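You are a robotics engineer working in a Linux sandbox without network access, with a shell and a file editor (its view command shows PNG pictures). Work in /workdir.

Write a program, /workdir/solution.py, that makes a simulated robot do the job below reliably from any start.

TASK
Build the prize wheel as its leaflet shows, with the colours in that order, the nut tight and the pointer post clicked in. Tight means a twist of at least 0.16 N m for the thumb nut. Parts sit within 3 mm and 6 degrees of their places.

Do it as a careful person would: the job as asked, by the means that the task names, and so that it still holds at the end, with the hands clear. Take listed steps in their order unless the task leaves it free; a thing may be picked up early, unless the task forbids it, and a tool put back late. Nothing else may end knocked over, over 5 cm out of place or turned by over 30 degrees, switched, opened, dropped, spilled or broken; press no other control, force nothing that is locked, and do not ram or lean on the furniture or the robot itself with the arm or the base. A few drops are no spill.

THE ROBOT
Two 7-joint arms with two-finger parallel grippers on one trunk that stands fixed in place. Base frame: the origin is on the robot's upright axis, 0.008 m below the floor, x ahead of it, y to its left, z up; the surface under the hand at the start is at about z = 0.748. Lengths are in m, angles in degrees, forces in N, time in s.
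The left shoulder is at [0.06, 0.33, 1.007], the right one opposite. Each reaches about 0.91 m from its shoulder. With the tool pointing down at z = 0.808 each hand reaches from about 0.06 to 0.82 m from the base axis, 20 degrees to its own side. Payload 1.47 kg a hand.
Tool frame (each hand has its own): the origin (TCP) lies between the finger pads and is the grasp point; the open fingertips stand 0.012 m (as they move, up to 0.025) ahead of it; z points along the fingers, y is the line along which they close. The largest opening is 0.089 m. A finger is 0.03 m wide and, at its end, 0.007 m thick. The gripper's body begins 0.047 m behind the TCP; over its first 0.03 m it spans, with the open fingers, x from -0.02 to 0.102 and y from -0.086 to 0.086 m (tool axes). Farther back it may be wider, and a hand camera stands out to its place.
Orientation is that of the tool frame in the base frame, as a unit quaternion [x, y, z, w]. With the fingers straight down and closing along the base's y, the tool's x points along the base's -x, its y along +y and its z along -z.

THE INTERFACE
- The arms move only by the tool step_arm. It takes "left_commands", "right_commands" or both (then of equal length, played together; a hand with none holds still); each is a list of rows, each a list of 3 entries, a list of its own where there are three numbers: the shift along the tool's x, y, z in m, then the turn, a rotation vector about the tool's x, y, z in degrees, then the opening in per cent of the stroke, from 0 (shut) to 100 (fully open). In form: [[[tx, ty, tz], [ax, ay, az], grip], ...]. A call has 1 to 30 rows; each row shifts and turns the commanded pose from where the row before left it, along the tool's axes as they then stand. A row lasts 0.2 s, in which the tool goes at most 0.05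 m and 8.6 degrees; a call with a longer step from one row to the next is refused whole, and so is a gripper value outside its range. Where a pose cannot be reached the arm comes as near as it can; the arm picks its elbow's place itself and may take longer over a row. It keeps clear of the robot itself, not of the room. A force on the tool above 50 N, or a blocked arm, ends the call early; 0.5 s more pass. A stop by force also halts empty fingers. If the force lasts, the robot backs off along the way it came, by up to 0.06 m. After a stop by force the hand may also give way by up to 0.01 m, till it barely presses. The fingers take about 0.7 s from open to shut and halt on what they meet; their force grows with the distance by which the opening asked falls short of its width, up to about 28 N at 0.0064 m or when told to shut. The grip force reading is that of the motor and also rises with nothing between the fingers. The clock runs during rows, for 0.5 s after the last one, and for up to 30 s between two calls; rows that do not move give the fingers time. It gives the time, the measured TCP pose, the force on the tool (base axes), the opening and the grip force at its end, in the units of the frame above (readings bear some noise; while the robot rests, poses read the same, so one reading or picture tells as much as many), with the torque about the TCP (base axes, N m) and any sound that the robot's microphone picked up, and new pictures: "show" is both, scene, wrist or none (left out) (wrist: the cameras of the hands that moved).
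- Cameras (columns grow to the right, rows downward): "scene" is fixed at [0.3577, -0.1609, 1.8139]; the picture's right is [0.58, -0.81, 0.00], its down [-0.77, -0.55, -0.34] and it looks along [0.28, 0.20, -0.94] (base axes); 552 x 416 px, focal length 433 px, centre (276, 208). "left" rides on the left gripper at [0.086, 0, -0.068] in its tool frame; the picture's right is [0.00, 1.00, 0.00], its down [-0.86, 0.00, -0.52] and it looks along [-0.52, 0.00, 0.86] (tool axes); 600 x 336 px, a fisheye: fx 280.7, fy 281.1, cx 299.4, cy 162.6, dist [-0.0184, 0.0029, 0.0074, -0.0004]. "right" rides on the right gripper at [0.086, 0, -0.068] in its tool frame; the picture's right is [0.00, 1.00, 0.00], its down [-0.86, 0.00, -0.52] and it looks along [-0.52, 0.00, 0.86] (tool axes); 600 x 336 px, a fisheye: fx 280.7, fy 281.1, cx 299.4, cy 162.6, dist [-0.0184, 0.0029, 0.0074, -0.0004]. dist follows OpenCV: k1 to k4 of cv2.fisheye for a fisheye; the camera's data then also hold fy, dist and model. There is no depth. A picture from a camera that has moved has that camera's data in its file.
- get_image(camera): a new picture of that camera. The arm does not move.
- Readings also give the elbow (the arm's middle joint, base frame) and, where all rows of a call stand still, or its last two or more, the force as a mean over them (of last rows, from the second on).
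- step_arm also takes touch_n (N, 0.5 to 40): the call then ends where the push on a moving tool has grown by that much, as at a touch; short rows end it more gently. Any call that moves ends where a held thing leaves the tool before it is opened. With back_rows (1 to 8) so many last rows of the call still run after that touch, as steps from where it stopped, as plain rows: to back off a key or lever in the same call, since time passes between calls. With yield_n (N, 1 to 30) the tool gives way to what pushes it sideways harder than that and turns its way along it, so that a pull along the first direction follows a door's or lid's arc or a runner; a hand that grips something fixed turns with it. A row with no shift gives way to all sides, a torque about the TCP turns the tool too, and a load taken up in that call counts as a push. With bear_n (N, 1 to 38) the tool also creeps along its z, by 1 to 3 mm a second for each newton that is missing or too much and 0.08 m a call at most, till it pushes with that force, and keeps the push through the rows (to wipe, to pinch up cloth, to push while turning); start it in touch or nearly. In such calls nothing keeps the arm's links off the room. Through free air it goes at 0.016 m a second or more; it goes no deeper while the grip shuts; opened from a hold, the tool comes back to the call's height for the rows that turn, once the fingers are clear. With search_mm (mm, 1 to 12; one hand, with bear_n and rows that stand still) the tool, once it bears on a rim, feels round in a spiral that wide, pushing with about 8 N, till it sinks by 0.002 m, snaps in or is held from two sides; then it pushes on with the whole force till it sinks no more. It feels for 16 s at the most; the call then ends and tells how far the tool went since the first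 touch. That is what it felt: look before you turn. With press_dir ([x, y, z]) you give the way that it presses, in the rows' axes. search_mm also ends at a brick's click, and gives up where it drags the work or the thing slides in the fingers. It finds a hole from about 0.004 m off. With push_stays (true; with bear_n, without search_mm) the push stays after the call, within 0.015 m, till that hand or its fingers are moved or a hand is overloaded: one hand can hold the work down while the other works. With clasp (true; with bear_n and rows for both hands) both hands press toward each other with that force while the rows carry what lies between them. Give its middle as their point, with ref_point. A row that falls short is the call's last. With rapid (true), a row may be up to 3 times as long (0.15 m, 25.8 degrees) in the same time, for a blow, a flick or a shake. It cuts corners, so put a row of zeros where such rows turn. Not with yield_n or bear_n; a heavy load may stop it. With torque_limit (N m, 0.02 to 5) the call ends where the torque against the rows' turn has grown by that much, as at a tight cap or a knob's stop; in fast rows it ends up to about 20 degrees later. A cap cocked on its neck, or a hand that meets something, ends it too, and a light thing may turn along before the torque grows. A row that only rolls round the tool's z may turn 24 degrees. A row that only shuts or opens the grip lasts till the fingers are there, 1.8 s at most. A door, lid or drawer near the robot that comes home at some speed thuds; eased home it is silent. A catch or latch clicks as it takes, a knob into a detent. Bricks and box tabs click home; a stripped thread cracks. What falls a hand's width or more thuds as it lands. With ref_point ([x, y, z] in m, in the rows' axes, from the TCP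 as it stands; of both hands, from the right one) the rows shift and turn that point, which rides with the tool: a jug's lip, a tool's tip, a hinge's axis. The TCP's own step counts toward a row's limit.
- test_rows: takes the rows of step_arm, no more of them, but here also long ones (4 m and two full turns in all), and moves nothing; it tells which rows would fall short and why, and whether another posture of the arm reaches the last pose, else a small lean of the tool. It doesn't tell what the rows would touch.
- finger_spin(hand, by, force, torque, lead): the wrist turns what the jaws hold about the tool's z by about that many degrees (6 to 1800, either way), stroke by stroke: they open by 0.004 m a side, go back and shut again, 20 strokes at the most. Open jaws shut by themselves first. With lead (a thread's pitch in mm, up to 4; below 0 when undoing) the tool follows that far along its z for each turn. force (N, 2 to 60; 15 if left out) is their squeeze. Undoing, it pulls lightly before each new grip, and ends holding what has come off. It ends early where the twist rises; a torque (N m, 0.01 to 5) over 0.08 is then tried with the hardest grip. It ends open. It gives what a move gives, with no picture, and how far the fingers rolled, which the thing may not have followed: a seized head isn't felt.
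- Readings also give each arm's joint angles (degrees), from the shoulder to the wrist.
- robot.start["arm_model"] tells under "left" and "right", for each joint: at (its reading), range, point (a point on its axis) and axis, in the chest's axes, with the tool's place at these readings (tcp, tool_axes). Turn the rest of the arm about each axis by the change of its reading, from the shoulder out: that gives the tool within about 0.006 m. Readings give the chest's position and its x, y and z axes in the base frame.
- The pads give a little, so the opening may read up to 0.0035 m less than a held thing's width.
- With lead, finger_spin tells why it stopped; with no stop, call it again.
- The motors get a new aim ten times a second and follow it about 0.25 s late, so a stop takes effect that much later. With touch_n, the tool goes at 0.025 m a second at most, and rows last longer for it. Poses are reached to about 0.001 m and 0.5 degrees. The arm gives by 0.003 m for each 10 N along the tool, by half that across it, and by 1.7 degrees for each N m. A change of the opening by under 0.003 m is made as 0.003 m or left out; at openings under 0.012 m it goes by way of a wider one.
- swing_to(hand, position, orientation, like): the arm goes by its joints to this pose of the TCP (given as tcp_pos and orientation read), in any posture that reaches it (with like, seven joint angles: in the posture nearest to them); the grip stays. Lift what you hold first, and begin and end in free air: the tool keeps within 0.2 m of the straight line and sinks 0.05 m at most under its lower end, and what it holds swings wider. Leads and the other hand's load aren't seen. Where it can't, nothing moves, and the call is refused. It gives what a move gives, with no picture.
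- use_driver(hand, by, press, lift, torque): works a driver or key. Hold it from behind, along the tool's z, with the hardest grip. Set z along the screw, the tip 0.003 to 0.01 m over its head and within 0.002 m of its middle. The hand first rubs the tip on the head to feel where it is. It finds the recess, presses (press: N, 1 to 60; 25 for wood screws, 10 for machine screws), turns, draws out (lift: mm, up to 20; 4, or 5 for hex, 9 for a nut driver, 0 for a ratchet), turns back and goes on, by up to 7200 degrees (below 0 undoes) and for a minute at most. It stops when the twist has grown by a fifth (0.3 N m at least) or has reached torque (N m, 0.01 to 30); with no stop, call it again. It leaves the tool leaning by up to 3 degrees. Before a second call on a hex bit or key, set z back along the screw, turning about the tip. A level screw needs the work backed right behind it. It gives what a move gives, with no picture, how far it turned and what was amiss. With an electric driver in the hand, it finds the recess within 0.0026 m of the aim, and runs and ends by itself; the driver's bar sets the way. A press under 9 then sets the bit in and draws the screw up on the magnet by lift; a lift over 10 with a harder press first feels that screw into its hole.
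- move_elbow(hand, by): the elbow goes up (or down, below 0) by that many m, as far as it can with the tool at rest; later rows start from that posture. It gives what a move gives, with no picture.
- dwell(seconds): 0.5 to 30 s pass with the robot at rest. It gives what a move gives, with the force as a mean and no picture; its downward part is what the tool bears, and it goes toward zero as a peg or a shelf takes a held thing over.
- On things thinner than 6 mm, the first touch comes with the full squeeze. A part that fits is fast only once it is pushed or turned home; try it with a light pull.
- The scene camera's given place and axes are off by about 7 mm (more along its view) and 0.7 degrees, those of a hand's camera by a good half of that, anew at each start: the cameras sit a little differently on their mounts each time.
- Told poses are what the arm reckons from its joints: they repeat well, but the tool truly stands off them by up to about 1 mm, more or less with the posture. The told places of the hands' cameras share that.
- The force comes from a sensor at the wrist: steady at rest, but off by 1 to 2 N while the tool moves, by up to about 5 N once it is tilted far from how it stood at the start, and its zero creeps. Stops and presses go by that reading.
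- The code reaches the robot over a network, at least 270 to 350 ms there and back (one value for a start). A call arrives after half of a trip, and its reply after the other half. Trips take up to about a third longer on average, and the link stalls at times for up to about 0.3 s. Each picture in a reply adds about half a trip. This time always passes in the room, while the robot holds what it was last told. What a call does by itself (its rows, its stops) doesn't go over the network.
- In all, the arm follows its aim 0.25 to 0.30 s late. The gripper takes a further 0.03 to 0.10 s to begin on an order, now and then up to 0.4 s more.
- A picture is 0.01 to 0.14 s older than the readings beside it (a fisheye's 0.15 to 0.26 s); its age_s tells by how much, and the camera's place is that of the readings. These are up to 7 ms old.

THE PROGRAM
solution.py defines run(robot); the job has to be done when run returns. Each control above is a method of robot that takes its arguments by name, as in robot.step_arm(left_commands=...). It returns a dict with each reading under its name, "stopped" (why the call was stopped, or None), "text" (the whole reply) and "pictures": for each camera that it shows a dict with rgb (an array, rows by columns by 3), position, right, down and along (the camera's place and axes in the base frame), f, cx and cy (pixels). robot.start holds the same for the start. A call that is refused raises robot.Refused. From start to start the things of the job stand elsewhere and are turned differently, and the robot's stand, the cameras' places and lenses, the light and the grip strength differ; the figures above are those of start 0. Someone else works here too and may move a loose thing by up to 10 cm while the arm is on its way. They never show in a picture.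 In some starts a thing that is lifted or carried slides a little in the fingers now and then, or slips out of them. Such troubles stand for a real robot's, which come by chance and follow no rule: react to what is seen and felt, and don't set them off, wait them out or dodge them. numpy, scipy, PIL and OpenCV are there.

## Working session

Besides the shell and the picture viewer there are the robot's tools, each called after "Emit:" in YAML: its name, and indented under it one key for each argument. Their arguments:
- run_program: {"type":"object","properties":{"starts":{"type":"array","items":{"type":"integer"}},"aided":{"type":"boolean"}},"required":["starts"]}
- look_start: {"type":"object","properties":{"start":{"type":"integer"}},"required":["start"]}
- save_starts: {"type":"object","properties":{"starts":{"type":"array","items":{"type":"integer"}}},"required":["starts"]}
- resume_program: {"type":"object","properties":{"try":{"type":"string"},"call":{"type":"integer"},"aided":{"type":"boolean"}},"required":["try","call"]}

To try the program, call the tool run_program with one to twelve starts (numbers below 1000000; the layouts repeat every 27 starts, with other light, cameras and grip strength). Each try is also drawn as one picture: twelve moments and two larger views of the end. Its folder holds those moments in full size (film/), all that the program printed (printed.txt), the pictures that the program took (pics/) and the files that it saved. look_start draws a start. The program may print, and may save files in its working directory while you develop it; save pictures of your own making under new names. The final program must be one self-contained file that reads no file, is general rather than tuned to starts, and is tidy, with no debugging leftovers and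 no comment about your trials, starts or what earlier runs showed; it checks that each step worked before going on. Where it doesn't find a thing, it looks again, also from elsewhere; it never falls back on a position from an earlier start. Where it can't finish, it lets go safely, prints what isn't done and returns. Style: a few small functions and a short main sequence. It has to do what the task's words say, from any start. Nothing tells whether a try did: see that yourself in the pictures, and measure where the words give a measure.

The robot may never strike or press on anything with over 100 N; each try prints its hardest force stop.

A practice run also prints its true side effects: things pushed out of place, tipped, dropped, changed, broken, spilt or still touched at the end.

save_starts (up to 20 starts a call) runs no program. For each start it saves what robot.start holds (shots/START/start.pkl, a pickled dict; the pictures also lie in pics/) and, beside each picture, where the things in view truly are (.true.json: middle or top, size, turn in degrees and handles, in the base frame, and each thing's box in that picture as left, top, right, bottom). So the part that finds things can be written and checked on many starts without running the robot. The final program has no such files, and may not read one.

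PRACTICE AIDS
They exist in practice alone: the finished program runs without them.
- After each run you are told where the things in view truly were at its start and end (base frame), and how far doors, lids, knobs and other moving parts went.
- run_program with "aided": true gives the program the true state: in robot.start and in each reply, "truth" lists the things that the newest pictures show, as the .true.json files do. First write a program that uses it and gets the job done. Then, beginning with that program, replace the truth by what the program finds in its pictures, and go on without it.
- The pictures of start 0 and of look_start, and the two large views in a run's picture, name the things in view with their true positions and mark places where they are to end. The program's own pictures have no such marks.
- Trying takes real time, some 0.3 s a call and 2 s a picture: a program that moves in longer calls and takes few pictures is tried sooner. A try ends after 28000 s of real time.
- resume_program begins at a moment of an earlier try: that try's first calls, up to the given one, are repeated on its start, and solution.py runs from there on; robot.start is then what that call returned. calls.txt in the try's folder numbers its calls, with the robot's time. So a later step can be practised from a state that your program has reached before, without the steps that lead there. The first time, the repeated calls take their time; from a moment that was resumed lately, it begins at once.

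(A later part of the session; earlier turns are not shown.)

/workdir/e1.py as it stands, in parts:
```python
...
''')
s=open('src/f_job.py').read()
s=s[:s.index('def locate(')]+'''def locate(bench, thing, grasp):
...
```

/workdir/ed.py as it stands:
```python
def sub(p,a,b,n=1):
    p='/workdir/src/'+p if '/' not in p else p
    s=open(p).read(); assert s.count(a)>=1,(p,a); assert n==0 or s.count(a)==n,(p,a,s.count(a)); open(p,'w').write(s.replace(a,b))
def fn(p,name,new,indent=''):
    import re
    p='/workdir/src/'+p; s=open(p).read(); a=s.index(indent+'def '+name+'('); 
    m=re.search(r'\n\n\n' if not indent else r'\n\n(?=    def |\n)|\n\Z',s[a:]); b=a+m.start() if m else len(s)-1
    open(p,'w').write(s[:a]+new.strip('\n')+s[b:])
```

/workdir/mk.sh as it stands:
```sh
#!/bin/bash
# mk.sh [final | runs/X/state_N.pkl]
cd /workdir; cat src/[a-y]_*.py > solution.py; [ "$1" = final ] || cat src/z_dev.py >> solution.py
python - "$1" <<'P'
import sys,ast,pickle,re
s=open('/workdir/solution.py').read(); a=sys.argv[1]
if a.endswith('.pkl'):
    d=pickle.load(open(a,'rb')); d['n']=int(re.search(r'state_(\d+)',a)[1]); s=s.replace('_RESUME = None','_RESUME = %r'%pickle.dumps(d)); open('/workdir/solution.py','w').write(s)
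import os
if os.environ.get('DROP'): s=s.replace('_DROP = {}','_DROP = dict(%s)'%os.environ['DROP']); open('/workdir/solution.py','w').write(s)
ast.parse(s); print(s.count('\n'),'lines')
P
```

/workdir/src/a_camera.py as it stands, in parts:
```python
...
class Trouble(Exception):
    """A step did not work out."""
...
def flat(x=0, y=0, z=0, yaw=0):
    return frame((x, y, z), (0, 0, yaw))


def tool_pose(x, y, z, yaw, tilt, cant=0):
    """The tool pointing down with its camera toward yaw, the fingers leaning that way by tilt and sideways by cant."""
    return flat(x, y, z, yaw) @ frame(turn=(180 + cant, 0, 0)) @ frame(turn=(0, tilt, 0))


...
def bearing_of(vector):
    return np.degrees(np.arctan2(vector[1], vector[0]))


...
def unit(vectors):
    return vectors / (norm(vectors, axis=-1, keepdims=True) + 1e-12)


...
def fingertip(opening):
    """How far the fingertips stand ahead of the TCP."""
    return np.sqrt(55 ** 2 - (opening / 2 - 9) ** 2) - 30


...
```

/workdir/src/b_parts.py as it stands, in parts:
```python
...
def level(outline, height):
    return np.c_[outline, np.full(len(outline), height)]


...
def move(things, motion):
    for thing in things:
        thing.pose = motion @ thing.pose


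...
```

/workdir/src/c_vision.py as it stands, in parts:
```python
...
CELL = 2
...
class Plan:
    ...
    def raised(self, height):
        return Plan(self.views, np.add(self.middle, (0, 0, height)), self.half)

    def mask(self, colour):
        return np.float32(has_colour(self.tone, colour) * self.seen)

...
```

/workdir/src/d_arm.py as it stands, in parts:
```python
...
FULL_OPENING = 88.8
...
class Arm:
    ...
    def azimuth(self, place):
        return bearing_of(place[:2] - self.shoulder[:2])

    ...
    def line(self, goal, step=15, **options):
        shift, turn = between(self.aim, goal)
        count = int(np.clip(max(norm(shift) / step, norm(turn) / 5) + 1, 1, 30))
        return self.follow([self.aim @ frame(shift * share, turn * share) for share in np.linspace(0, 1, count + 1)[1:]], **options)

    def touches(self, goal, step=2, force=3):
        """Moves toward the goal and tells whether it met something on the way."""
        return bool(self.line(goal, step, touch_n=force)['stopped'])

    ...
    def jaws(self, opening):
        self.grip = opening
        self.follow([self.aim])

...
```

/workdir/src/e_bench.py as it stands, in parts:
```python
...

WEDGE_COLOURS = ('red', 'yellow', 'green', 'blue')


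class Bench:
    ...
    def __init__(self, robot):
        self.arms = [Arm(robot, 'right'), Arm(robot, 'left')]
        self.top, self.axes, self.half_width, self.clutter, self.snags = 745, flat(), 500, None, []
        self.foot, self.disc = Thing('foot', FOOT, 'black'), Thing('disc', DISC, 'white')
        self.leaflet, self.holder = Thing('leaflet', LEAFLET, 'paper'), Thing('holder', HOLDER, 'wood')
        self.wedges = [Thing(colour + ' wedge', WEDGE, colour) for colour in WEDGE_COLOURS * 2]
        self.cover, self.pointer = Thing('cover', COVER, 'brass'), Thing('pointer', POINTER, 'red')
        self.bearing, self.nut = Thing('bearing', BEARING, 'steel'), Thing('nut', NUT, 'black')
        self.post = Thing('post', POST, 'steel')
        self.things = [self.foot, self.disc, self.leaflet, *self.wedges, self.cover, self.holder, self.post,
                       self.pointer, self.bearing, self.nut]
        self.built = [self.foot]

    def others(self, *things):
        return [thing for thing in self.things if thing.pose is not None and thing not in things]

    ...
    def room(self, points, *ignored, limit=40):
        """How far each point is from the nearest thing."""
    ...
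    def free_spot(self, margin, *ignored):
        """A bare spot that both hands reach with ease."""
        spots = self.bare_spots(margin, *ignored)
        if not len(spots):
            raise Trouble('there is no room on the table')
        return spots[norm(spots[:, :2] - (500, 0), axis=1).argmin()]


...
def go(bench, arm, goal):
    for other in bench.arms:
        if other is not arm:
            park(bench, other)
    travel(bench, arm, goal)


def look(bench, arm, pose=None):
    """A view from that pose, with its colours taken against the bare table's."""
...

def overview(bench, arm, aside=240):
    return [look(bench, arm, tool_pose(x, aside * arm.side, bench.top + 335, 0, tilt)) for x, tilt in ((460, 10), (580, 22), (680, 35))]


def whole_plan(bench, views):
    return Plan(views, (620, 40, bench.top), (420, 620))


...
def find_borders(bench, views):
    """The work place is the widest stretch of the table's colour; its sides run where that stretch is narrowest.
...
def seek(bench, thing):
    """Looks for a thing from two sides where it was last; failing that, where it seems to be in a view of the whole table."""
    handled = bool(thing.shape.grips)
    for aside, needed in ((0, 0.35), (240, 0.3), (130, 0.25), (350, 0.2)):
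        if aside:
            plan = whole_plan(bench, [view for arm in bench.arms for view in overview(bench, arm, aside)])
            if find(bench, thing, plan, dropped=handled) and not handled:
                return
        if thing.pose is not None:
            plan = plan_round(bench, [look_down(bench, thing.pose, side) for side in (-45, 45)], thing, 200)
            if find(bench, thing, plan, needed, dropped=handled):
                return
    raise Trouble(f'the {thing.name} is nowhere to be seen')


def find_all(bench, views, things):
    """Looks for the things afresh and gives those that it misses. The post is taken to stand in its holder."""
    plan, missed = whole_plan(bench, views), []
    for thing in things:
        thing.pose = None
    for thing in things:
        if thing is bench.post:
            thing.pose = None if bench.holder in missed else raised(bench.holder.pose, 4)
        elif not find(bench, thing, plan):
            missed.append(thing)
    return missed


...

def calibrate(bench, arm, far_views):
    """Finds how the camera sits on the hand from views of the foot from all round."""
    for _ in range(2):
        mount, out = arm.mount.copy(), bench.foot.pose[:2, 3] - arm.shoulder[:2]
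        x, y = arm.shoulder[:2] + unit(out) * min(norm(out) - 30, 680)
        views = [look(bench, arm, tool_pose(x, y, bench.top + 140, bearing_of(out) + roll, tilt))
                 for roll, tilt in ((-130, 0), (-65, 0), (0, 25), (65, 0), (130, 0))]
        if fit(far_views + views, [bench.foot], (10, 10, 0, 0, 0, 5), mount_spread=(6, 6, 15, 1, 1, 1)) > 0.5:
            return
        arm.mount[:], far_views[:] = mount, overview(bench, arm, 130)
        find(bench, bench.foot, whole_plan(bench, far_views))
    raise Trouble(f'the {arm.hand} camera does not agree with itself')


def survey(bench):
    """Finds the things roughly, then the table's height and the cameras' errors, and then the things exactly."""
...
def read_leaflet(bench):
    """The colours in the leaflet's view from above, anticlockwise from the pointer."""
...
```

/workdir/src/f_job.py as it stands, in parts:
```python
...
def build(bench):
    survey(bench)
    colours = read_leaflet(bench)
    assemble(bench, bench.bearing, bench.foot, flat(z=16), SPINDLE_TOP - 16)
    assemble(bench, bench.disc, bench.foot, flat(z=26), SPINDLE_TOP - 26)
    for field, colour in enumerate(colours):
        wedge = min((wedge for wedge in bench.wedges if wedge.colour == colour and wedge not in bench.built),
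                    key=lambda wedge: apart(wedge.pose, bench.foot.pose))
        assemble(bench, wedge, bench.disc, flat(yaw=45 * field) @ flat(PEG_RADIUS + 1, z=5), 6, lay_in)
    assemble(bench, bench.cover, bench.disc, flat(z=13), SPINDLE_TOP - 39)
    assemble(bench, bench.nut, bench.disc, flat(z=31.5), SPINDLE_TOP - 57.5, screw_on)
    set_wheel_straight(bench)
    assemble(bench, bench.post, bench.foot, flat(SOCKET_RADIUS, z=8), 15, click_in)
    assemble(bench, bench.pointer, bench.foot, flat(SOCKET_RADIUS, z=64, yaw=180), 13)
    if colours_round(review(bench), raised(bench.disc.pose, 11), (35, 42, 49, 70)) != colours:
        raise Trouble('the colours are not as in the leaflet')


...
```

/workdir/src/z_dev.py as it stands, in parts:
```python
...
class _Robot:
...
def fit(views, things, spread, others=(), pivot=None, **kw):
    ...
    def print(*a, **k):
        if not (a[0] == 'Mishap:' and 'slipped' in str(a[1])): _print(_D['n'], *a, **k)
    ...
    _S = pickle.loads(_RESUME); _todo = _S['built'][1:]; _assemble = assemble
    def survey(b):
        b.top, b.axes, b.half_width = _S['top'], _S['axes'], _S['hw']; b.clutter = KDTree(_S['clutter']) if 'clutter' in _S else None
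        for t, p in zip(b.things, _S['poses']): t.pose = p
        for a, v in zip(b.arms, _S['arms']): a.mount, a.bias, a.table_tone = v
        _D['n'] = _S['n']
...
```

```bash
cd /workdir && sed -n '/> feel_table/,/> read_leaflet/p' runs/040_start2717/log.txt | grep -v "  place\|fit .* wedge" | sed 's/; the commanded.*//' | cut -c1-190 | head -90; cat runs/040_start2717/printed.txt; ls runs/040_start2717
```

```text
> feel_table right
   # 21 65.4 step_ r 1  [ 680.  -239.6 1080.3] F [-0.4, -0.1, 0.4] Tz 0.01 w 19.9  
   # 22 67.4 swing r   [ 585.7 -119.1  958.4] F [-0.1, 0.1, 0.2] Tz -0.01 w 19.9 [ 21   7   0 115  -1  39   4] 
   # 23 68.8 swing r   [490.7   2.9 835.2] F [-0.2, 0.3, -0.1] Tz -0.01 w 19.9 [ 36  23   0 109   0  47   0] 
   # 24 70.2 step_ r 3  [491.1   2.5 796.5] F [0.1, 0.0, 0.2] Tz 0.0 w 19.9  
   # 25 72.2 step_ r 30 {'touch_n': 3} [491.4   2.4 789.1] F [0.0, 0.1, 0.1] Tz 0.0 w 19.9  ["stopped in row 6 (right hand): the force on the tool changed by as much as was asked
   # 26 74.6 step_ r 4  [488.6   6.  834.6] F [0.1, -0.2, 0.1] Tz 0.0 w 19.9  
   # 27 76.3 step_ r 1  [488.6   5.8 834.6] F [0.2, -0.3, 0.2] Tz 0.0 w 88.8  
< feel_table right 764.1082051574965
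> calibrate right
   # 28 77.3 swing l   [ 359.6  500.3 1093.9] F [-0.1, 0.3, 0.1] Tz 0.0 w 88.8 [-29 -25   0 120   0  84   0] 
   # 29 79.6 swing r   [531.2 -40.1 869.5] F [0.1, 0.1, 0.0] Tz 0.0 w 88.8 [ 32  21  -1 105   0  53  64] 
   # 30 81.9 swing r   [573.7 -87.1 904.1] F [0.0, 0.4, 0.3] Tz 0.0 w 88.8 [ 26  21  -1  98   0  59 129] 
   # 31 83.2 step_ r 2 {'show': 'wrist'} [573.7 -87.  904. ] F [0.1, 0.2, 0.1] Tz 0.0 w 88.8  
   # 32 85.6 swing r   [573.4 -87.5 904. ] F [0.2, 0.0, 0.1] Tz 0.0 w 88.8 [23 21  2 99 -1 59 65] 
   # 33 86.8 step_ r 2 {'show': 'wrist'} [573.4 -87.5 904.1] F [0.1, 0.0, 0.2] Tz 0.0 w 88.8  
   # 34 89.3 swing r   [573.5 -86.8 903.9] F [-0.1, 0.0, 0.1] Tz -0.01 w 88.8 [ 22   9   3 126  -1  19   0] 
   # 35 90.5 step_ r 2 {'show': 'wrist'} [573.5 -87.  903.9] F [-0.2, 0.0, 0.2] Tz -0.01 w 88.8  
   # 36 92.9 swing r   [573.6 -87.1 903.6] F [0.1, -0.1, 0.1] Tz 0.0 w 88.8 [ 23  21   1  98   0  59 -64] 
   # 37 94.1 step_ r 2 {'show': 'wrist'} [573.5 -87.3 903.3] F [0.1, -0.1, 0.1] Tz 0.0 w 88.8  
   # 38 96.5 swing r   [573.  -87.3 903.6] F [0.1, -0.1, 0.2] Tz 0.0 w 88.8 [  24   21    1   98    0   59 -129] 
   # 39 97.8 step_ r 2 {'show': 'wrist'} [573.  -87.4 903.6] F [0.2, -0.1, 0.1] Tz 0.0 w 88.8  
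  fit foot 1 0.25 [7.3 6.9 0. ] [0.  0.  4.2] at [608.2 -68.2 764.1] -1.5  [17.47, 3.81, -0.01, 1.47, -3.59, -0.24]
   # 40 100.6 swing r   [ 516.4 -108.7 1001.7] F [0.4, 0.0, 0.2] Tz 0.01 w 88.8 [ 28   3  -4 108   4  65 -55] 
   # 41 103.3 swing r   [ 459.9 -129.6 1099.2] F [0.1, 0.3, 0.0] Tz 0.0 w 88.8 [ 26 -13   2 111  -4  73  29] 
   # 42 104.5 step_ r 2 {'show': 'wrist'} [ 460.1 -129.7 1099.2] F [0.1, 0.0, 0.3] Tz 0.0 w 88.8  
   # 43 106.7 swing r   [ 579.4 -130.3 1099.4] F [-0.2, 0.0, 0.3] Tz 0.01 w 88.8 [ 23   0   0 103 -10  57  28] 
   # 44 107.9 step_ r 2 {'show': 'wrist'} [ 579.4 -130.3 1099.2] F [-0.2, 0.0, 0.4] Tz 0.0 w 88.8  
   # 45 109.4 swing r   [ 679.3 -130.4 1099.3] F [-0.2, 0.1, 0.4] Tz -0.01 w 88.8 [ 30  10 -10  96 -14  41  28] 
   # 46 111.4 step_ r 2 {'show': 'wrist'} [ 680.  -130.1 1099.4] F [-0.2, 0.0, 0.3] Tz 0.01 w 88.8  
  fit foot 1 0.41 [-1.6  3.4  0. ] [ 0.   0.  -1.2] at [523.1 -56.3 764.1] -13.2  
   # 47 115.7 swing r   [ 589.3 -100.9 1002. ] F [0.3, 0.0, 0.4] Tz 0.01 w 88.8 [ 40  17 -12  92 -14  68  83] 
   # 48 117.7 swing r   [497.1 -71.5 904.2] F [-0.1, -0.2, 0.1] Tz 0.0 w 88.8 [ 31  11  -1 114   0  55 129] 
   # 49 118.9 step_ r 2 {'show': 'wrist'} [497.3 -71.5 904.3] F [0.0, -0.2, 0.3] Tz 0.0 w 88.8  
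   # 50 121.3 swing r   [496.8 -71.3 904.1] F [-0.1, -0.3, 0.0] Tz 0.0 w 88.8 [ 26  10   4 114  -1  54  66] 
   # 51 122.5 step_ r 2 {'show': 'wrist'} [496.8 -71.2 904.2] F [0.0, -0.3, 0.0] Tz 0.0 w 88.8  
   # 52 125.0 swing r   [497.7 -71.1 904. ] F [-0.1, -0.2, 0.2] Tz 0.01 w 88.8 [ 22   0   8 139   0  16   0] 
   # 53 126.2 step_ r 2 {'show': 'wrist'} [497.8 -71.7 904.2] F [0.0, 0.0, 0.2] Tz 0.0 w 88.8  
   # 54 128.6 swing r   [496.7 -71.3 904.1] F [-0.1, 0.0, 0.1] Tz 0.0 w 88.8 [ 26  10   4 114  -1  54 -64] 
   # 55 129.8 step_ r 2 {'show': 'wrist'} [496.8 -71.4 904.1] F [-0.1, -0.2, 0.1] Tz 0.0 w 88.8  
   # 56 132.3 swing r   [496.6 -71.7 903.9] F [0.0, -0.2, 0.3] Tz 0.01 w 88.8 [  29   10    0  114    0   54 -130] 
   # 57 133.5 step_ r 2 {'show': 'wrist'} [496.6 -71.7 903.9] F [0.0, -0.2, 0.3] Tz 0.01 w 88.8  
  fit foot 1 0.59 [-4.  -1.8  0. ] [0.  0.  0.7] at [518.9 -57.1 764.1] -12.5  [1.39, 13.46, -15.28, 0.8, -0.14, 0.28]
> feel_table left
   # 58 135.5 step_ l 1  [ 359.8  500.1 1094. ] F [-0.2, 0.3, 0.0] Tz 0.0 w 19.9  
   # 59 137.5 swing r   [ 451.1 -214.8  967.9] F [-0.1, 0.1, 0.2] Tz 0.0 w 88.8 [ 16 -11   0 129   0  62 -80] 
   # 60 139.3 swing r   [ 405.  -358.  1031.1] F [-0.1, 0.2, 0.5] Tz -0.01 w 88.8 [ -3 -25   0 131   0  74 -37] 
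   # 61 141.1 swing r   [ 359.5 -500.4 1094.3] F [0.0, -0.3, 0.3] Tz 0.0 w 88.8 [-29 -25   0 120   0  85   0] 
   # 62 143.5 swing l   [ 402.7  335.5 1014.4] F [-0.3, 0.3, 0.1] Tz 0.0 w 19.9 [ -1 -26   0 134   0  72   6] 
   # 63 144.9 swing l   [446.5 169.4 934.2] F [-0.7, 0.2, 0.3] Tz 0.0 w 19.9 [ 21  -7   0 130   0  57   7] 
   # 64 146.6 swing l   [490.1   4.3 854.6] F [-0.1, 0.5, 0.1] Tz -0.01 w 19.9 [ 36  20   1 109   0  50   0] 
   # 65 148.7 step_ l 3  [489.8   3.6 814.8] F [-0.4, 0.2, 0.2] Tz 0.0 w 19.9  
   # 66 152.6 step_ l 30 {'touch_n': 3} [490.3   3.6 789.4] F [-0.5, 0.5, 0.8] Tz 0.0 w 19.9  ["stopped in row 15 (left hand): the force on the tool changed by as much as was asked
   # 67 154.4 step_ l 5  [489.5   4.4 854.5] F [-0.3, 0.4, 0.1] Tz -0.01 w 19.9  
   # 68 156.2 step_ l 1  [489.7   4.3 854.3] F [-0.1, 0.2, 0.0] Tz -0.01 w 88.8  
< feel_table left 764.4082051574965
> calibrate left
   # 69 157.2 swing l   [490.    4.7 867.1] F [-0.2, 0.4, 0.2] Tz -0.01 w 88.8 [ 35  19   1 108  -1  51   0] 
   # 70 159.5 swing l   [493.1 -16.2 891.7] F [-0.2, 0.4, 0.0] Tz 0.0 w 88.8 [ 38  20   0 103   0  56 -64] 
   # 71 161.8 swing l   [495.8 -37.6 904.4] F [-0.3, 0.3, 0.2] Tz 0.0 w 88.8 [  37   22    2   98   -1   59 -129] 
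   # 72 163.0 step_ l 2 {'show': 'wrist'} [495.6 -37.6 904.4] F [-0.3, 0.3, 0.1] Tz 0.0 w 88.8  
   # 73 165.5 swing l   [495.6 -37.6 904.1] F [0.0, 0.5, 0.1] Tz 0.0 w 88.8 [ 40  22   0  98   0  59 -65] 
   # 74 166.7 step_ l 2 {'show': 'wrist'} [495.5 -37.7 904.2] F [-0.1, 0.4, 0.1] Tz 0.0 w 88.8  
   # 75 169.1 swing l   [496.  -37.6 904.1] F [0.2, 0.5, -0.1] Tz -0.03 w 88.8 [ 41   9  -1 125   0  19   0] 
   # 76 170.3 step_ l 2 {'show': 'wrist'} [496.2 -38.1 904.2] F [-0.2, 0.6, -0.1] Tz -0.03 w 88.8  
   # 77 172.8 swing l   [495.9 -37.6 904.7] F [-0.1, 0.4, 0.1] Tz -0.01 w 88.8 [39 22  0 98  0 59 65] 
   # 78 174.0 step_ l 2 {'show': 'wrist'} [495.8 -38.  904.8] F [-0.2, 0.4, 0.1] Tz -0.01 w 88.8  
   # 79 176.4 swing l   [496.5 -37.6 904.7] F [-0.2, 0.4, 0.0] Tz 0.0 w 88.8 [ 40  22   0  98   0  59 129] 
   # 80 177.7 step_ l 2 {'show': 'wrist'} [496.3 -37.8 904.7] F [-0.1, 0.4, -0.1] Tz 0.0 w 88.8  
  fit foot 1 0.43 [-0.5 -2.5  0. ] [ 0.   0.  -2.2] at [517.9 -59.5 764.1] -14.7  [-1.95, 9.8, -12.97, 0.37, -0.71, 2.0]
   # 81 180.0 swing l   [ 477.8   46.4 1002.7] F [0.0, 0.1, 0.1] Tz 0.0 w 88.8 [ 34   4   1 105  -5  68  83] 
   # 82 182.1 swing l   [ 459.7  129.7 1099.1] F [-0.1, 0.3, 0.0] Tz -0.01 w 88.8 [ 25 -13   3 111  -4  72  29] 
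   # 83 183.3 step_ l 2 {'show': 'wrist'} [ 459.7  129.9 1099.2] F [-0.2, 0.2, 0.0] Tz -0.01 w 88.8  
   # 84 184.8 swing l   [ 579.8  130.2 1098.8] F [-0.5, 0.6, 0.2] Tz -0.03 w 88.8 [ 22   0   1 102 -10  58  28] 
   # 85 186.0 step_ l 2 {'show': 'wrist'} [ 579.9  129.9 1099.3] F [-0.3, 0.4, 0.4] Tz -0.03 w 88.8  
   # 86 187.6 swing l   [ 680.   130.5 1099.5] F [-0.5, 0.4, 0.6] Tz -0.04 w 88.8 [ 30  10 -10  96 -14  41  28] 
   # 87 188.9 step_ l 2 {'show': 'wrist'} [ 679.9  130.4 1099.6] F [-0.4, 0.4, 0.4] Tz -0.03 w 88.8  
  fit foot 1 0.43 [ 0.7 -3.7  0. ] [0.  0.  1.8] at [520.  -57.7 764.1] -10.2  
   # 88 194.2 swing l   [ 588.3   45.9 1002.5] F [0.2, 0.5, 0.1] Tz -0.02 w 88.8 [ 16  17   8  91  14  62 -66] 
   # 89 196.6 swing l   [497.1 -38.3 904.9] F [0.0, 0.2, 0.4] Tz 0.0 w 88.8 [  37   22    2   97   -1   59 -129] 
   # 90 197.8 step_ l 2 {'show': 'wrist'} [497.1 -38.2 904.9] F [-0.1, 0.3, 0.3] Tz 0.0 w 88.8  
   # 91 200.2 swing l   [496.9 -38.2 904.8] F [-0.1, 0.3, 0.1] Tz 0.0 w 88.8 [ 40  22   0  97   0  59 -65] 
   # 92 201.4 step_ l 2 {'show': 'wrist'} [496.9 -38.3 904.9] F [0.0, 0.4, 0.1] Tz 0.0 w 88.8  
   # 93 203.8 swing l   [497.6 -39.1 904.7] F [0.0, 0.1, 0.2] Tz 0.0 w 88.8 [ 42  10  -2 125   0  19   0] 
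   # 94 205.1 step_ l 2 {'show': 'wrist'} [497.7 -38.8 904.4] F [-0.1, 0.3, 0.2] Tz -0.01 w 88.8  
   # 95 207.6 swing l   [497.  -38.3 904.9] F [-0.2, 0.1, -0.2] Tz 0.0 w 88.8 [40 22  0 97  0 59 64] 
   # 96 208.8 step_ l 2 {'show': 'wrist'} [496.6 -38.4 905.2] F [0.1, 0.3, 0.1] Tz 0.0 w 88.8  
   # 97 211.3 swing l   [496.5 -38.7 904.9] F [-0.1, 0.2, 0.1] Tz 0.0 w 88.8 [ 41  22  -2  97   1  59 129] 
   # 98 212.5 step_ l 2 {'show': 'wrist'} [496.5 -38.6 905. ] F [0.0, 0.2, 0.2] Tz 0.0 w 88.8  
  fit foot 1 0.59 [-0.8 -0.7  0. ] [ 0.   0.  -1.8] at [519.  -58.3 764.1] -12.0  [-4.75, 11.6, -12.84, 0.78, 0.42, -0.49]
# 109 Not done: the leaflet could not be read. Still loose: disc, red wedge, yellow wedge, green wedge, blue wedge, red wedge, yellow wedge, green wedge, blue wedge, cover, post, pointer, bearing, nut.
calls 112 cpu 67
calls.txt
film
film.png
fits.pkl
log.txt
pics
printed.txt
solution.py
```

```bash
cd /workdir && sed -n '/> feel_table/,/> read_leaflet/p' runs/038_start1028/log.txt | grep -v "  place\|fit .* wedge\|swing" | sed 's/; the commanded.*//' | cut -c1-190 | head -50; grep -h "fit foot.*\]$" runs/0[34]*/log.txt | grep "\[.*,.*\]" | awk '{print $4, $(NF-5),$(NF-4),$(NF-3),$(NF-2),$(NF-1),$NF}' | head -80
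```

```text
> feel_table right
   # 20 65.4 step_ r 1  [ 680.1 -240.3 1079.7] F [-0.2, -0.2, -0.1] Tz 0.01 w 19.7  
   # 23 71.3 step_ r 3  [456.  20. 795.] F [0.0, -0.1, -0.2] Tz 0.0 w 19.7  
   # 24 76.4 step_ r 30 {'touch_n': 3} [456.1  20.1 758.6] F [-0.2, -0.4, 0.4] Tz 0.0 w 19.7  ["stopped in row 21 (right hand): the force on the tool changed by as much as was asked
   # 25 78.5 step_ r 6  [456.   19.7 834.8] F [0.1, -0.2, 0.1] Tz 0.0 w 19.7  
   # 26 80.2 step_ r 1  [456.1  20.  834.9] F [-0.1, 0.1, 0.0] Tz 0.0 w 88.7  
< feel_table right 733.606568574056
> calibrate right
   # 30 88.0 step_ r 2 {'show': 'wrist'} [ 604.8 -112.1  873.8] F [-0.3, -0.3, -0.4] Tz 0.0 w 88.7  
   # 32 91.7 step_ r 2 {'show': 'wrist'} [ 605.4 -112.4  873.8] F [-0.2, -0.2, -0.3] Tz 0.0 w 88.7  
   # 34 95.5 step_ r 2 {'show': 'wrist'} [ 605.3 -112.4  873.9] F [0.1, -0.4, -0.5] Tz 0.03 w 88.7  
   # 36 99.3 step_ r 2 {'show': 'wrist'} [ 605.2 -112.   873.8] F [-0.1, 0.0, -0.3] Tz 0.0 w 88.7  
   # 38 103.0 step_ r 2 {'show': 'wrist'} [ 605.4 -112.3  873.9] F [-0.1, -0.3, -0.2] Tz 0.0 w 88.7  
  fit foot 1 0.28 [-0.6 -4.2  0. ] [0.  0.  1.6] at [ 632.  -105.2  733.6] -2.3  [3.36, -0.45, -1.26, -0.09, 0.23, -0.55]
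   # 41 109.9 step_ r 2 {'show': 'wrist'} [ 460.1 -129.6 1069.3] F [-0.2, -0.3, -0.6] Tz 0.01 w 88.7  
   # 43 112.9 step_ r 2 {'show': 'wrist'} [ 580.  -129.9 1069.1] F [-0.2, -0.4, -0.3] Tz 0.03 w 88.7  
   # 45 115.8 step_ r 2 {'show': 'wrist'} [ 680.1 -129.8 1069. ] F [-0.1, -0.3, -0.6] Tz 0.03 w 88.7  
  fit foot 1 0.62 [-0.1 -1.   0. ] [0.  0.  1.4] at [ 593.9 -151.   733.6] 1.4  
   # 48 123.3 step_ r 2 {'show': 'wrist'} [ 565.5 -160.3  873.8] F [-0.3, -0.2, -0.6] Tz 0.01 w 88.7  
   # 50 127.1 step_ r 2 {'show': 'wrist'} [ 565.6 -160.5  873.9] F [0.0, -0.4, -0.5] Tz 0.01 w 88.7  
   # 52 130.9 step_ r 2 {'show': 'wrist'} [ 565.7 -160.3  874.3] F [0.5, -0.6, -0.4] Tz 0.05 w 88.7  
   # 54 134.6 step_ r 2 {'show': 'wrist'} [ 565.8 -160.8  874.5] F [0.0, -0.4, -0.2] Tz 0.0 w 88.7  
   # 56 138.4 step_ r 2 {'show': 'wrist'} [ 565.7 -160.8  874.3] F [-0.1, -0.2, -0.3] Tz 0.0 w 88.7  
  fit foot 1 0.71 [-1.   0.7  0. ] [0.  0.  0.3] at [ 593.  -150.3  733.6] 1.7  [-3.73, 1.37, -1.44, 0.05, 0.37, -0.41]
> feel_table left
   # 57 140.4 step_ l 1  [ 360.1  500.1 1063.5] F [0.0, 0.1, 0.7] Tz 0.0 w 20.0  
   # 63 153.1 step_ l 3  [456.1  19.4 784.2] F [0.0, -0.2, 0.7] Tz 0.0 w 20.0  
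   # 64 157.0 step_ l 30 {'touch_n': 3} [455.8  19.6 758.8] F [-0.3, 0.2, 1.0] Tz 0.01 w 20.0  ["stopped in row 16 (left hand): the force on the tool changed by as much as was asked
   # 65 158.9 step_ l 5  [456.1  20.4 824.2] F [-0.2, 0.0, 0.2] Tz 0.0 w 20.0  
   # 66 160.5 step_ l 1  [456.3  20.7 823.9] F [-0.2, 0.0, 0.2] Tz 0.0 w 88.7  
< feel_table left 733.8090916605299
> calibrate left
   # 69 166.4 step_ l 2 {'show': 'wrist'} [ 565.4 -125.3  874. ] F [-0.1, 0.3, 0.4] Tz 0.0 w 88.7  
   # 71 170.2 step_ l 2 {'show': 'wrist'} [ 565.3 -125.   874.3] F [-0.1, 0.0, 0.3] Tz 0.0 w 88.7  
   # 73 174.0 step_ l 2 {'show': 'wrist'} [ 565.1 -125.3  874.1] F [0.3, -0.1, 0.4] Tz -0.01 w 88.7  
   # 75 177.7 step_ l 2 {'show': 'wrist'} [ 565.5 -124.9  874.2] F [0.0, 0.2, 0.1] Tz 0.0 w 88.7  
   # 77 181.5 step_ l 2 {'show': 'wrist'} [ 565.2 -125.2  874. ] F [0.2, 0.4, 0.6] Tz 0.0 w 88.7  
  fit foot 1 0.47 [0.1 0.2 0. ] [ 0.   0.  -0.1] at [ 593.  -150.1  733.6] 1.6  [0.86, 1.75, -2.06, 0.3, -0.04, 0.3]
   # 80 187.2 step_ l 2 {'show': 'wrist'} [ 460.   129.7 1068.6] F [0.3, 0.3, 0.5] Tz -0.01 w 88.7  
   # 82 190.0 step_ l 2 {'show': 'wrist'} [ 580.1  129.9 1069. ] F [0.3, 0.5, 0.4] Tz -0.02 w 88.7  
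   # 84 193.0 step_ l 2 {'show': 'wrist'} [ 680.1  129.7 1068.7] F [0.5, 0.6, 0.5] Tz -0.07 w 88.7  
  fit foot 1 0.66 [ 0.7 -2.9  0. ] [0.  0.  1.4] at [ 594.7 -148.9  733.6] 1.4  
   # 87 201.9 step_ l 2 {'show': 'wrist'} [ 566.7 -123.6  874.3] F [0.2, -0.1, 0.3] Tz 0.0 w 88.7  
   # 89 205.6 step_ l 2 {'show': 'wrist'} [ 566.7 -123.1  874. ] F [-0.1, 0.2, 0.5] Tz 0.0 w 88.7  
   # 91 209.4 step_ l 2 {'show': 'wrist'} [ 566.7 -123.9  873.8] F [0.2, 0.1, 0.4] Tz -0.01 w 88.7  
   # 93 213.2 step_ l 2 {'show': 'wrist'} [ 567.  -123.9  874.1] F [0.0, -0.1, 0.7] Tz 0.0 w 88.7  
   # 95 216.9 step_ l 2 {'show': 'wrist'} [ 566.7 -124.1  873.7] F [0.2, -0.1, 0.3] Tz 0.01 w 88.7  
  fit foot 1 0.7 [-1.9 -1.2  0. ] [0.  0.  0.1] at [ 592.9 -150.1  733.6] 1.5  [1.64, 1.03, -2.11, 0.1, -0.23, 0.29]
  fit disc 1 0.45 [0.3 1.9 0. ] [ 0.   0.  13.6] at [ 514.3 -326.1  733.6] 13.6  
  fit leaflet 1 0.72 [0.3 1.  0. ] [ 0.   0.  -0.4] at [922.4 -81.  733.6] -2.4  
0.7 [-3.67, -0.45, -3.15, -0.03, 0.05, -0.2]
0.71 [-3.14, -1.44, -10.8, 0.12, 0.14, -0.19]
0.74 [10.29, 1.74, -3.97, -0.27, -0.15, -0.16]
0.71 [-1.05, 1.2, -7.03, -0.47, -0.19, 0.21]
0.71 [2.25, -0.74, -8.27, 0.57, 0.09, 0.18]
0.72 [2.01, -0.81, -6.38, -0.04, 0.22, 0.31]
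0.67 [3.71, 1.19, -4.53, 0.21, 0.2, 0.32]
0.73 [1.13, 1.88, 3.19, 0.19, 0.22, 0.23]
0.73 [5.12, -1.83, -4.69, 0.22, -0.65, -0.29]
0.69 [2.49, -1.44, 2.81, -0.58, -0.23, -0.21]
0.71 [3.26, 3.85, 0.2, 0.15, 0.31, -0.6]
0.72 [0.32, 2.77, 1.38, -0.02, -0.12, -0.08]
0.75 [0.95, 1.62, -3.24, -0.14, -0.34, -0.07]
0.64 [-1.6, -1.02, -8.57, -0.68, -0.15, -0.25]
0.72 [-0.6, 1.82, -1.85, -0.13, -0.27, -0.19]
0.66 [1.4, -0.84, 4.63, -0.05, 0.47, -0.02]
0.74 [-0.24, 3.7, 0.79, -0.01, 0.46, 0.09]
0.68 [-1.33, 1.22, 3.36, 0.07, -0.26, -0.56]
0.28 [3.36, -0.45, -1.26, -0.09, 0.23, -0.55]
0.71 [-3.73, 1.37, -1.44, 0.05, 0.37, -0.41]
0.47 [0.86, 1.75, -2.06, 0.3, -0.04, 0.3]
0.7 [1.64, 1.03, -2.11, 0.1, -0.23, 0.29]
0.71 [1.97, 1.35, 3.36, -0.36, 0.11, 0.18]
0.71 [0.66, 0.93, 7.55, -0.05, 0.55, -0.05]
0.69 [-2.7, 4.12, 1.85, 0.03, -0.03, -0.13]
0.71 [3.75, -1.59, -1.25, -0.06, -0.09, 0.35]
0.71 [-1.8, -3.16, 4.22, -0.58, -0.28, -0.02]
0.71 [-1.39, 2.48, 1.33, -0.44, 0.25, 0.05]
0.66 [3.9, 1.15, -4.33, 0.22, 0.16, 0.3]
0.74 [1.17, 1.91, 3.24, 0.21, 0.19, 0.26]
0.73 [0.03, 3.77, -0.84, -0.09, 0.33, 0.35]
0.74 [3.39, -2.93, -6.0, -0.27, -0.07, -0.28]
0.69 [1.58, 1.14, 1.96, 0.7, 0.31, -0.11]
0.68 [-1.53, 0.28, -6.21, 0.04, 0.14, 0.38]
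0.69 [0.73, 2.57, -3.05, -0.29, 0.31, -0.21]
0.7 [-4.21, -4.14, -4.44, -0.65, -0.28, 0.32]
0.7 [-0.06, 0.9, -8.45, 0.25, -0.23, -0.25]
0.7 [-0.62, -0.19, -15.28, 0.03, 0.24, 0.19]
0.68 [3.21, 4.35, -1.07, -0.52, 0.26, -0.17]
0.66 [0.79, 1.83, -1.91, -0.61, -0.46, -0.0]
0.69 [5.29, 1.23, 3.93, -0.36, -0.05, 0.08]
0.74 [0.04, -2.8, -6.12, 0.1, -0.05, -0.23]
0.25 [17.47, 3.81, -0.01, 1.47, -3.59, -0.24]
0.59 [1.39, 13.46, -15.28, 0.8, -0.14, 0.28]
0.43 [-1.95, 9.8, -12.97, 0.37, -0.71, 2.0]
0.59 [-4.75, 11.6, -12.84, 0.78, 0.42, -0.49]
0.69 [4.65, 0.82, -4.15, -0.34, -0.05, 0.06]
0.72 [0.93, -1.08, -1.49, -0.23, 0.26, 0.15]
0.66 [-0.38, -0.4, -8.72, -0.05, -0.15, 0.35]
0.7 [-3.87, 0.99, 3.81, 0.25, -0.09, 0.26]
0.67 [4.71, -0.29, -2.71, 0.24, 0.02, -0.42]
0.65 [-1.67, 1.53, 0.57, -0.38, -0.18, 0.15]
0.71 [3.31, -2.57, 6.63, -0.19, -0.38, -0.23]
0.71 [-1.52, 0.52, 2.49, -0.04, -0.08, 0.0]
0.69 [0.12, 2.51, 4.61, 0.19, 0.19, -0.84]
0.7 [-2.81, -1.16, -0.25, -0.08, 0.15, 0.31]
```

```bash
cd /workdir && cat ed.py && python - <<'P'
from ed import *
E='src/e_bench.py'
fn(E,'overview','''def overview(bench, aside):
    """Views of the whole table: three by the left hand, then three by the right."""
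    return [look(bench, arm, tool_pose(x, aside * arm.side, bench.top + 335, 0, tilt))
            for arm in bench.arms[::-1] for x, tilt in ((460, 10), (580, 22), (680, 35))]
''')
sub(E,"whole_plan(bench, [view for arm in bench.arms for view in overview(bench, arm, aside)])","whole_plan(bench, overview(bench, aside))")
sub(E,'''    """Looks for the things afresh and gives those that it misses. The post is taken to stand in its holder."""
''','''    """Looks for the things afresh and gives those that it misses. The post is taken to stand in its holder."""
    find_borders(bench, views)
''')
fn(E,'feel_table','''def spot_to_feel(bench, views):
    """A spot that both hands reach with ease and where the views show nothing but table."""
    plan = whole_plan(bench, views)
    spots = plan.points.reshape(-1, 3)
    bare = cv2.distanceTransform(cv2.medianBlur(np.uint8(plan.mask('table')), 5), cv2.DIST_L2, 3).ravel() * CELL
    return spots[np.argmax(np.minimum(bare, bench.room(spots, limit=55)) - norm(spots[:, :2] - HANDY_SPOT, axis=1) / 8), :2]


def feel_table(bench, arm, spot):
    """The table's height, by touch."""
    arm.jaws(20)
    above = tool_pose(*spot, bench.top + 25 + fingertip(20), arm.azimuth(spot), 0)
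    go(bench, arm, raised(above, 60))
    felt = not arm.touches(above, 5, 6) and arm.touches(raised(above, -58))
    height = arm.pose[2, 3] - fingertip(arm.opening)
    arm.line(raised(above, 60))
    arm.jaws(FULL_OPENING)
    if not felt:
        raise Trouble('the table was not felt')
    return height
''')
fn(E,'calibrate','''def calibrate(bench, arm, far_views):
    """Finds how the camera sits on the hand from views of the foot from all round. Gives where this hand sees the foot."""
    out = bench.foot.pose[:2, 3] - arm.shoulder[:2]
    x, y = arm.shoulder[:2] + unit(out) * min(norm(out) - 30, 680)
    views = [look(bench, arm, tool_pose(x, y, bench.top + 140, bearing_of(out) + roll, tilt))
             for roll, tilt in ((-130, 0), (-65, 0), (0, 25), (65, 0), (130, 0))]
    if fit(far_views + views, [bench.foot], (10, 10, 0, 0, 0, 5), mount_spread=(6, 6, 15, 1, 1, 1)) < 0.5:
        raise Trouble(f'the views of the {arm.hand} camera do not agree')
    return bench.foot.pose
''')
fn(E,'survey','''def survey(bench, aside):
    """Finds the things roughly, then the table's height and the errors of the hands and cameras, and then the things exactly."""
    right, left = bench.arms
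    bench.top = ROUGH_TOP
    right.mount[:] = left.mount[:] = left.bias[:] = 0
    views = overview(bench, aside)
    if bench.foot in find_all(bench, views, bench.things):
        seek(bench, bench.foot)
    spot = spot_to_feel(bench, views)
    bench.top = feel_table(bench, right, spot)
    move(bench.others(), flat(z=bench.top - ROUGH_TOP))
    foot = calibrate(bench, right, views[3:])
    left.bias[2] = bench.top - feel_table(bench, left, spot)
    left.bias[:2] = (foot - calibrate(bench, left, views[:3]))[:2, 3]
    bench.foot.pose = foot
    for thing in find_all(bench, overview(bench, aside), bench.things[1:]):
        seek(bench, thing)
    bench.post.pose = raised(bench.holder.pose, 4)
    if norm(left.bias) > 6 or bench.room(level([spot], bench.top))[0] < 25:
        raise Trouble('something was moved while the hands measured')
''')
sub(E,"""WEDGE_COLOURS = ('red', 'yellow', 'green', 'blue')
""","""WEDGE_COLOURS = ('red', 'yellow', 'green', 'blue')
ROUGH_TOP, HANDY_SPOT = 745, (500, 0)
""")
sub(E,"= 745, flat(), 500","= ROUGH_TOP, flat(), 500")
sub(E,"spots[:, :2] - (500, 0), axis=1).argmin()","spots[:, :2] - HANDY_SPOT, axis=1).argmin()")
open(E,'a').write('''

def get_ready(bench):
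    """Surveys the bench and reads the leaflet, starting over from other viewpoints if anything fails to add up."""
    for aside in (240, 210, 270, 240):
        try:
            survey(bench, aside)
            return read_leaflet(bench)
        except Trouble as trouble:
            print('Mishap:', trouble)
    raise Trouble('the work place could not be made out')
''')
sub('src/f_job.py',"""    survey(bench)
    colours = read_leaflet(bench)
""","""    colours = get_ready(bench)
""")
sub('src/z_dev.py',"    def survey(b):","    def survey(b, *_):")
P
./mk.sh; python lint.py; grep -h "^< feel_table" runs/0[34]*/log.txt | awk '{printf "%s %.1f; ", $3, $4}'
```

```text
def sub(p,a,b,n=1):
    p='/workdir/src/'+p if '/' not in p else p
    s=open(p).read(); assert s.count(a)>=1,(p,a); assert n==0 or s.count(a)==n,(p,a,s.count(a)); open(p,'w').write(s.replace(a,b))
def fn(p,name,new,indent=''):
    import re
    p='/workdir/src/'+p; s=open(p).read(); a=s.index(indent+'def '+name+'('); 
    m=re.search(r'\n\n\n' if not indent else r'\n\n(?=    def |\n)|\n\Z',s[a:]); b=a+m.start() if m else len(s)-1
    open(p,'w').write(s[:a]+new.strip('\n')+s[b:])
1439 lines
unused set()
long []
right 748.2; left 748.1; right 738.1; left 738.8; right 732.8; left 733.1; right 750.1; left 750.1; right 745.7; left 747.4; right 747.5; left 748.8; right 749.2; left 748.3; right 747.7; left 747.7; right 730.2; left 731.1; right 733.6; left 733.8; right 735.6; left 736.3; right 736.3; left 736.4; right 742.0; left 741.4; right 750.0; left 750.0; right 734.2; left 734.8; right 742.4; left 743.1; right 745.0; left 744.8; right 744.8; left 744.6; right 744.6; left 744.1; right 737.8; left 738.8; right 764.1; left 764.4; right 747.1; left 747.9; right 730.2; left 731.0; right 745.7; left 744.5; right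 731.0; left 732.1; right 735.7; left 735.4; Traceback (most recent call last):
  File "<stdin>", line 3, in <module>
  File "/workdir/ed.py", line 6, in fn
    p='/workdir/src/'+p; s=open(p).read(); a=s.index(indent+'def '+name+'(');
                           ~~~~^^^
FileNotFoundError: [Errno 2] No such file or directory: '/workdir/src/src/e_bench.py'
```

```bash
cd /workdir && python - <<'P'
from ed import *
E='e_bench.py'
fn(E,'overview','''def overview(bench, aside):
    """Views of the whole table: three by the left hand, then three by the right."""
    return [look(bench, arm, tool_pose(x, aside * arm.side, bench.top + 335, 0, tilt))
            for arm in bench.arms[::-1] for x, tilt in ((460, 10), (580, 22), (680, 35))]
''')
sub(E,"whole_plan(bench, [view for arm in bench.arms for view in overview(bench, arm, aside)])","whole_plan(bench, overview(bench, aside))")
sub(E,'''The post is taken to stand in its holder."""
''','''The post is taken to stand in its holder."""
    find_borders(bench, views)
''')
fn(E,'feel_table','''def spot_to_feel(bench, views):
    """A spot that both hands reach with ease and where the views show nothing but table."""
    plan = whole_plan(bench, views)
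    spots = plan.points.reshape(-1, 3)
    bare = cv2.distanceTransform(cv2.medianBlur(np.uint8(plan.mask('table')), 5), cv2.DIST_L2, 3).ravel() * CELL
    return spots[np.argmax(np.minimum(bare, bench.room(spots, limit=55)) - norm(spots[:, :2] - HANDY_SPOT, axis=1) / 8), :2]


def feel_table(bench, arm, spot):
    """The table's height, by touch."""
    arm.jaws(20)
    above = tool_pose(*spot, bench.top + 25 + fingertip(20), arm.azimuth(spot), 0)
    go(bench, arm, raised(above, 60))
    felt = not arm.touches(above, 5, 6) and arm.touches(raised(above, -58))
    height = arm.pose[2, 3] - fingertip(arm.opening)
    arm.line(raised(above, 60))
    arm.jaws(FULL_OPENING)
    if not felt:
        raise Trouble('the table was not felt')
    return height
''')
fn(E,'calibrate','''def calibrate(bench, arm, far_views):
    """Finds how the camera sits on the hand from views of the foot from all round. Gives where this hand sees the foot."""
    out = bench.foot.pose[:2, 3] - arm.shoulder[:2]
    x, y = arm.shoulder[:2] + unit(out) * min(norm(out) - 30, 680)
    views = [look(bench, arm, tool_pose(x, y, bench.top + 140, bearing_of(out) + roll, tilt))
             for roll, tilt in ((-130, 0), (-65, 0), (0, 25), (65, 0), (130, 0))]
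    if fit(far_views + views, [bench.foot], (10, 10, 0, 0, 0, 5), mount_spread=(6, 6, 15, 1, 1, 1)) < 0.5:
        raise Trouble(f'the views of the {arm.hand} camera do not agree')
    return bench.foot.pose
''')
fn(E,'survey','''def survey(bench, aside):
    """Finds the things roughly, then the table's height and the errors of the hands and cameras, and then the things exactly."""
    right, left = bench.arms
    bench.top = ROUGH_TOP
    right.mount[:] = left.mount[:] = left.bias[:] = 0
    views = overview(bench, aside)
    if bench.foot in find_all(bench, views, bench.things):
        seek(bench, bench.foot)
    spot = spot_to_feel(bench, views)
    bench.top = feel_table(bench, right, spot)
    move(bench.others(), flat(z=bench.top - ROUGH_TOP))
    foot = calibrate(bench, right, views[3:])
    left.bias[2] = bench.top - feel_table(bench, left, spot)
    left.bias[:2] = (foot - calibrate(bench, left, views[:3]))[:2, 3]
    bench.foot.pose = foot
    for thing in find_all(bench, overview(bench, aside), bench.things[1:]):
        seek(bench, thing)
    bench.post.pose = raised(bench.holder.pose, 4)
    if norm(left.bias) > 6 or bench.room(level([spot], bench.top))[0] < 25:
        raise Trouble('something was moved while the hands measured')
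''')
sub(E,"""WEDGE_COLOURS = ('red', 'yellow', 'green', 'blue')
""","""WEDGE_COLOURS = ('red', 'yellow', 'green', 'blue')
ROUGH_TOP, HANDY_SPOT = 745, (500, 0)
""")
sub(E,"= 745, flat(), 500","= ROUGH_TOP, flat(), 500")
sub(E,"spots[:, :2] - (500, 0), axis=1).argmin()","spots[:, :2] - HANDY_SPOT, axis=1).argmin()")
open('src/'+E,'a').write('''

def get_ready(bench):
    """Surveys the bench and reads the leaflet, starting over from other viewpoints if anything fails to add up."""
    for aside in (240, 210, 270, 240):
        try:
            survey(bench, aside)
            return read_leaflet(bench)
        except Trouble as trouble:
            print('Mishap:', trouble)
    raise Trouble('the work place could not be made out')
''')
sub('f_job.py',"""    survey(bench)
    colours = read_leaflet(bench)
""","""    colours = get_ready(bench)
""")
sub('z_dev.py',"    def survey(b):","    def survey(b, *_):")
P
./mk.sh; python lint.py
```

```text
1455 lines
unused set()
long []
```

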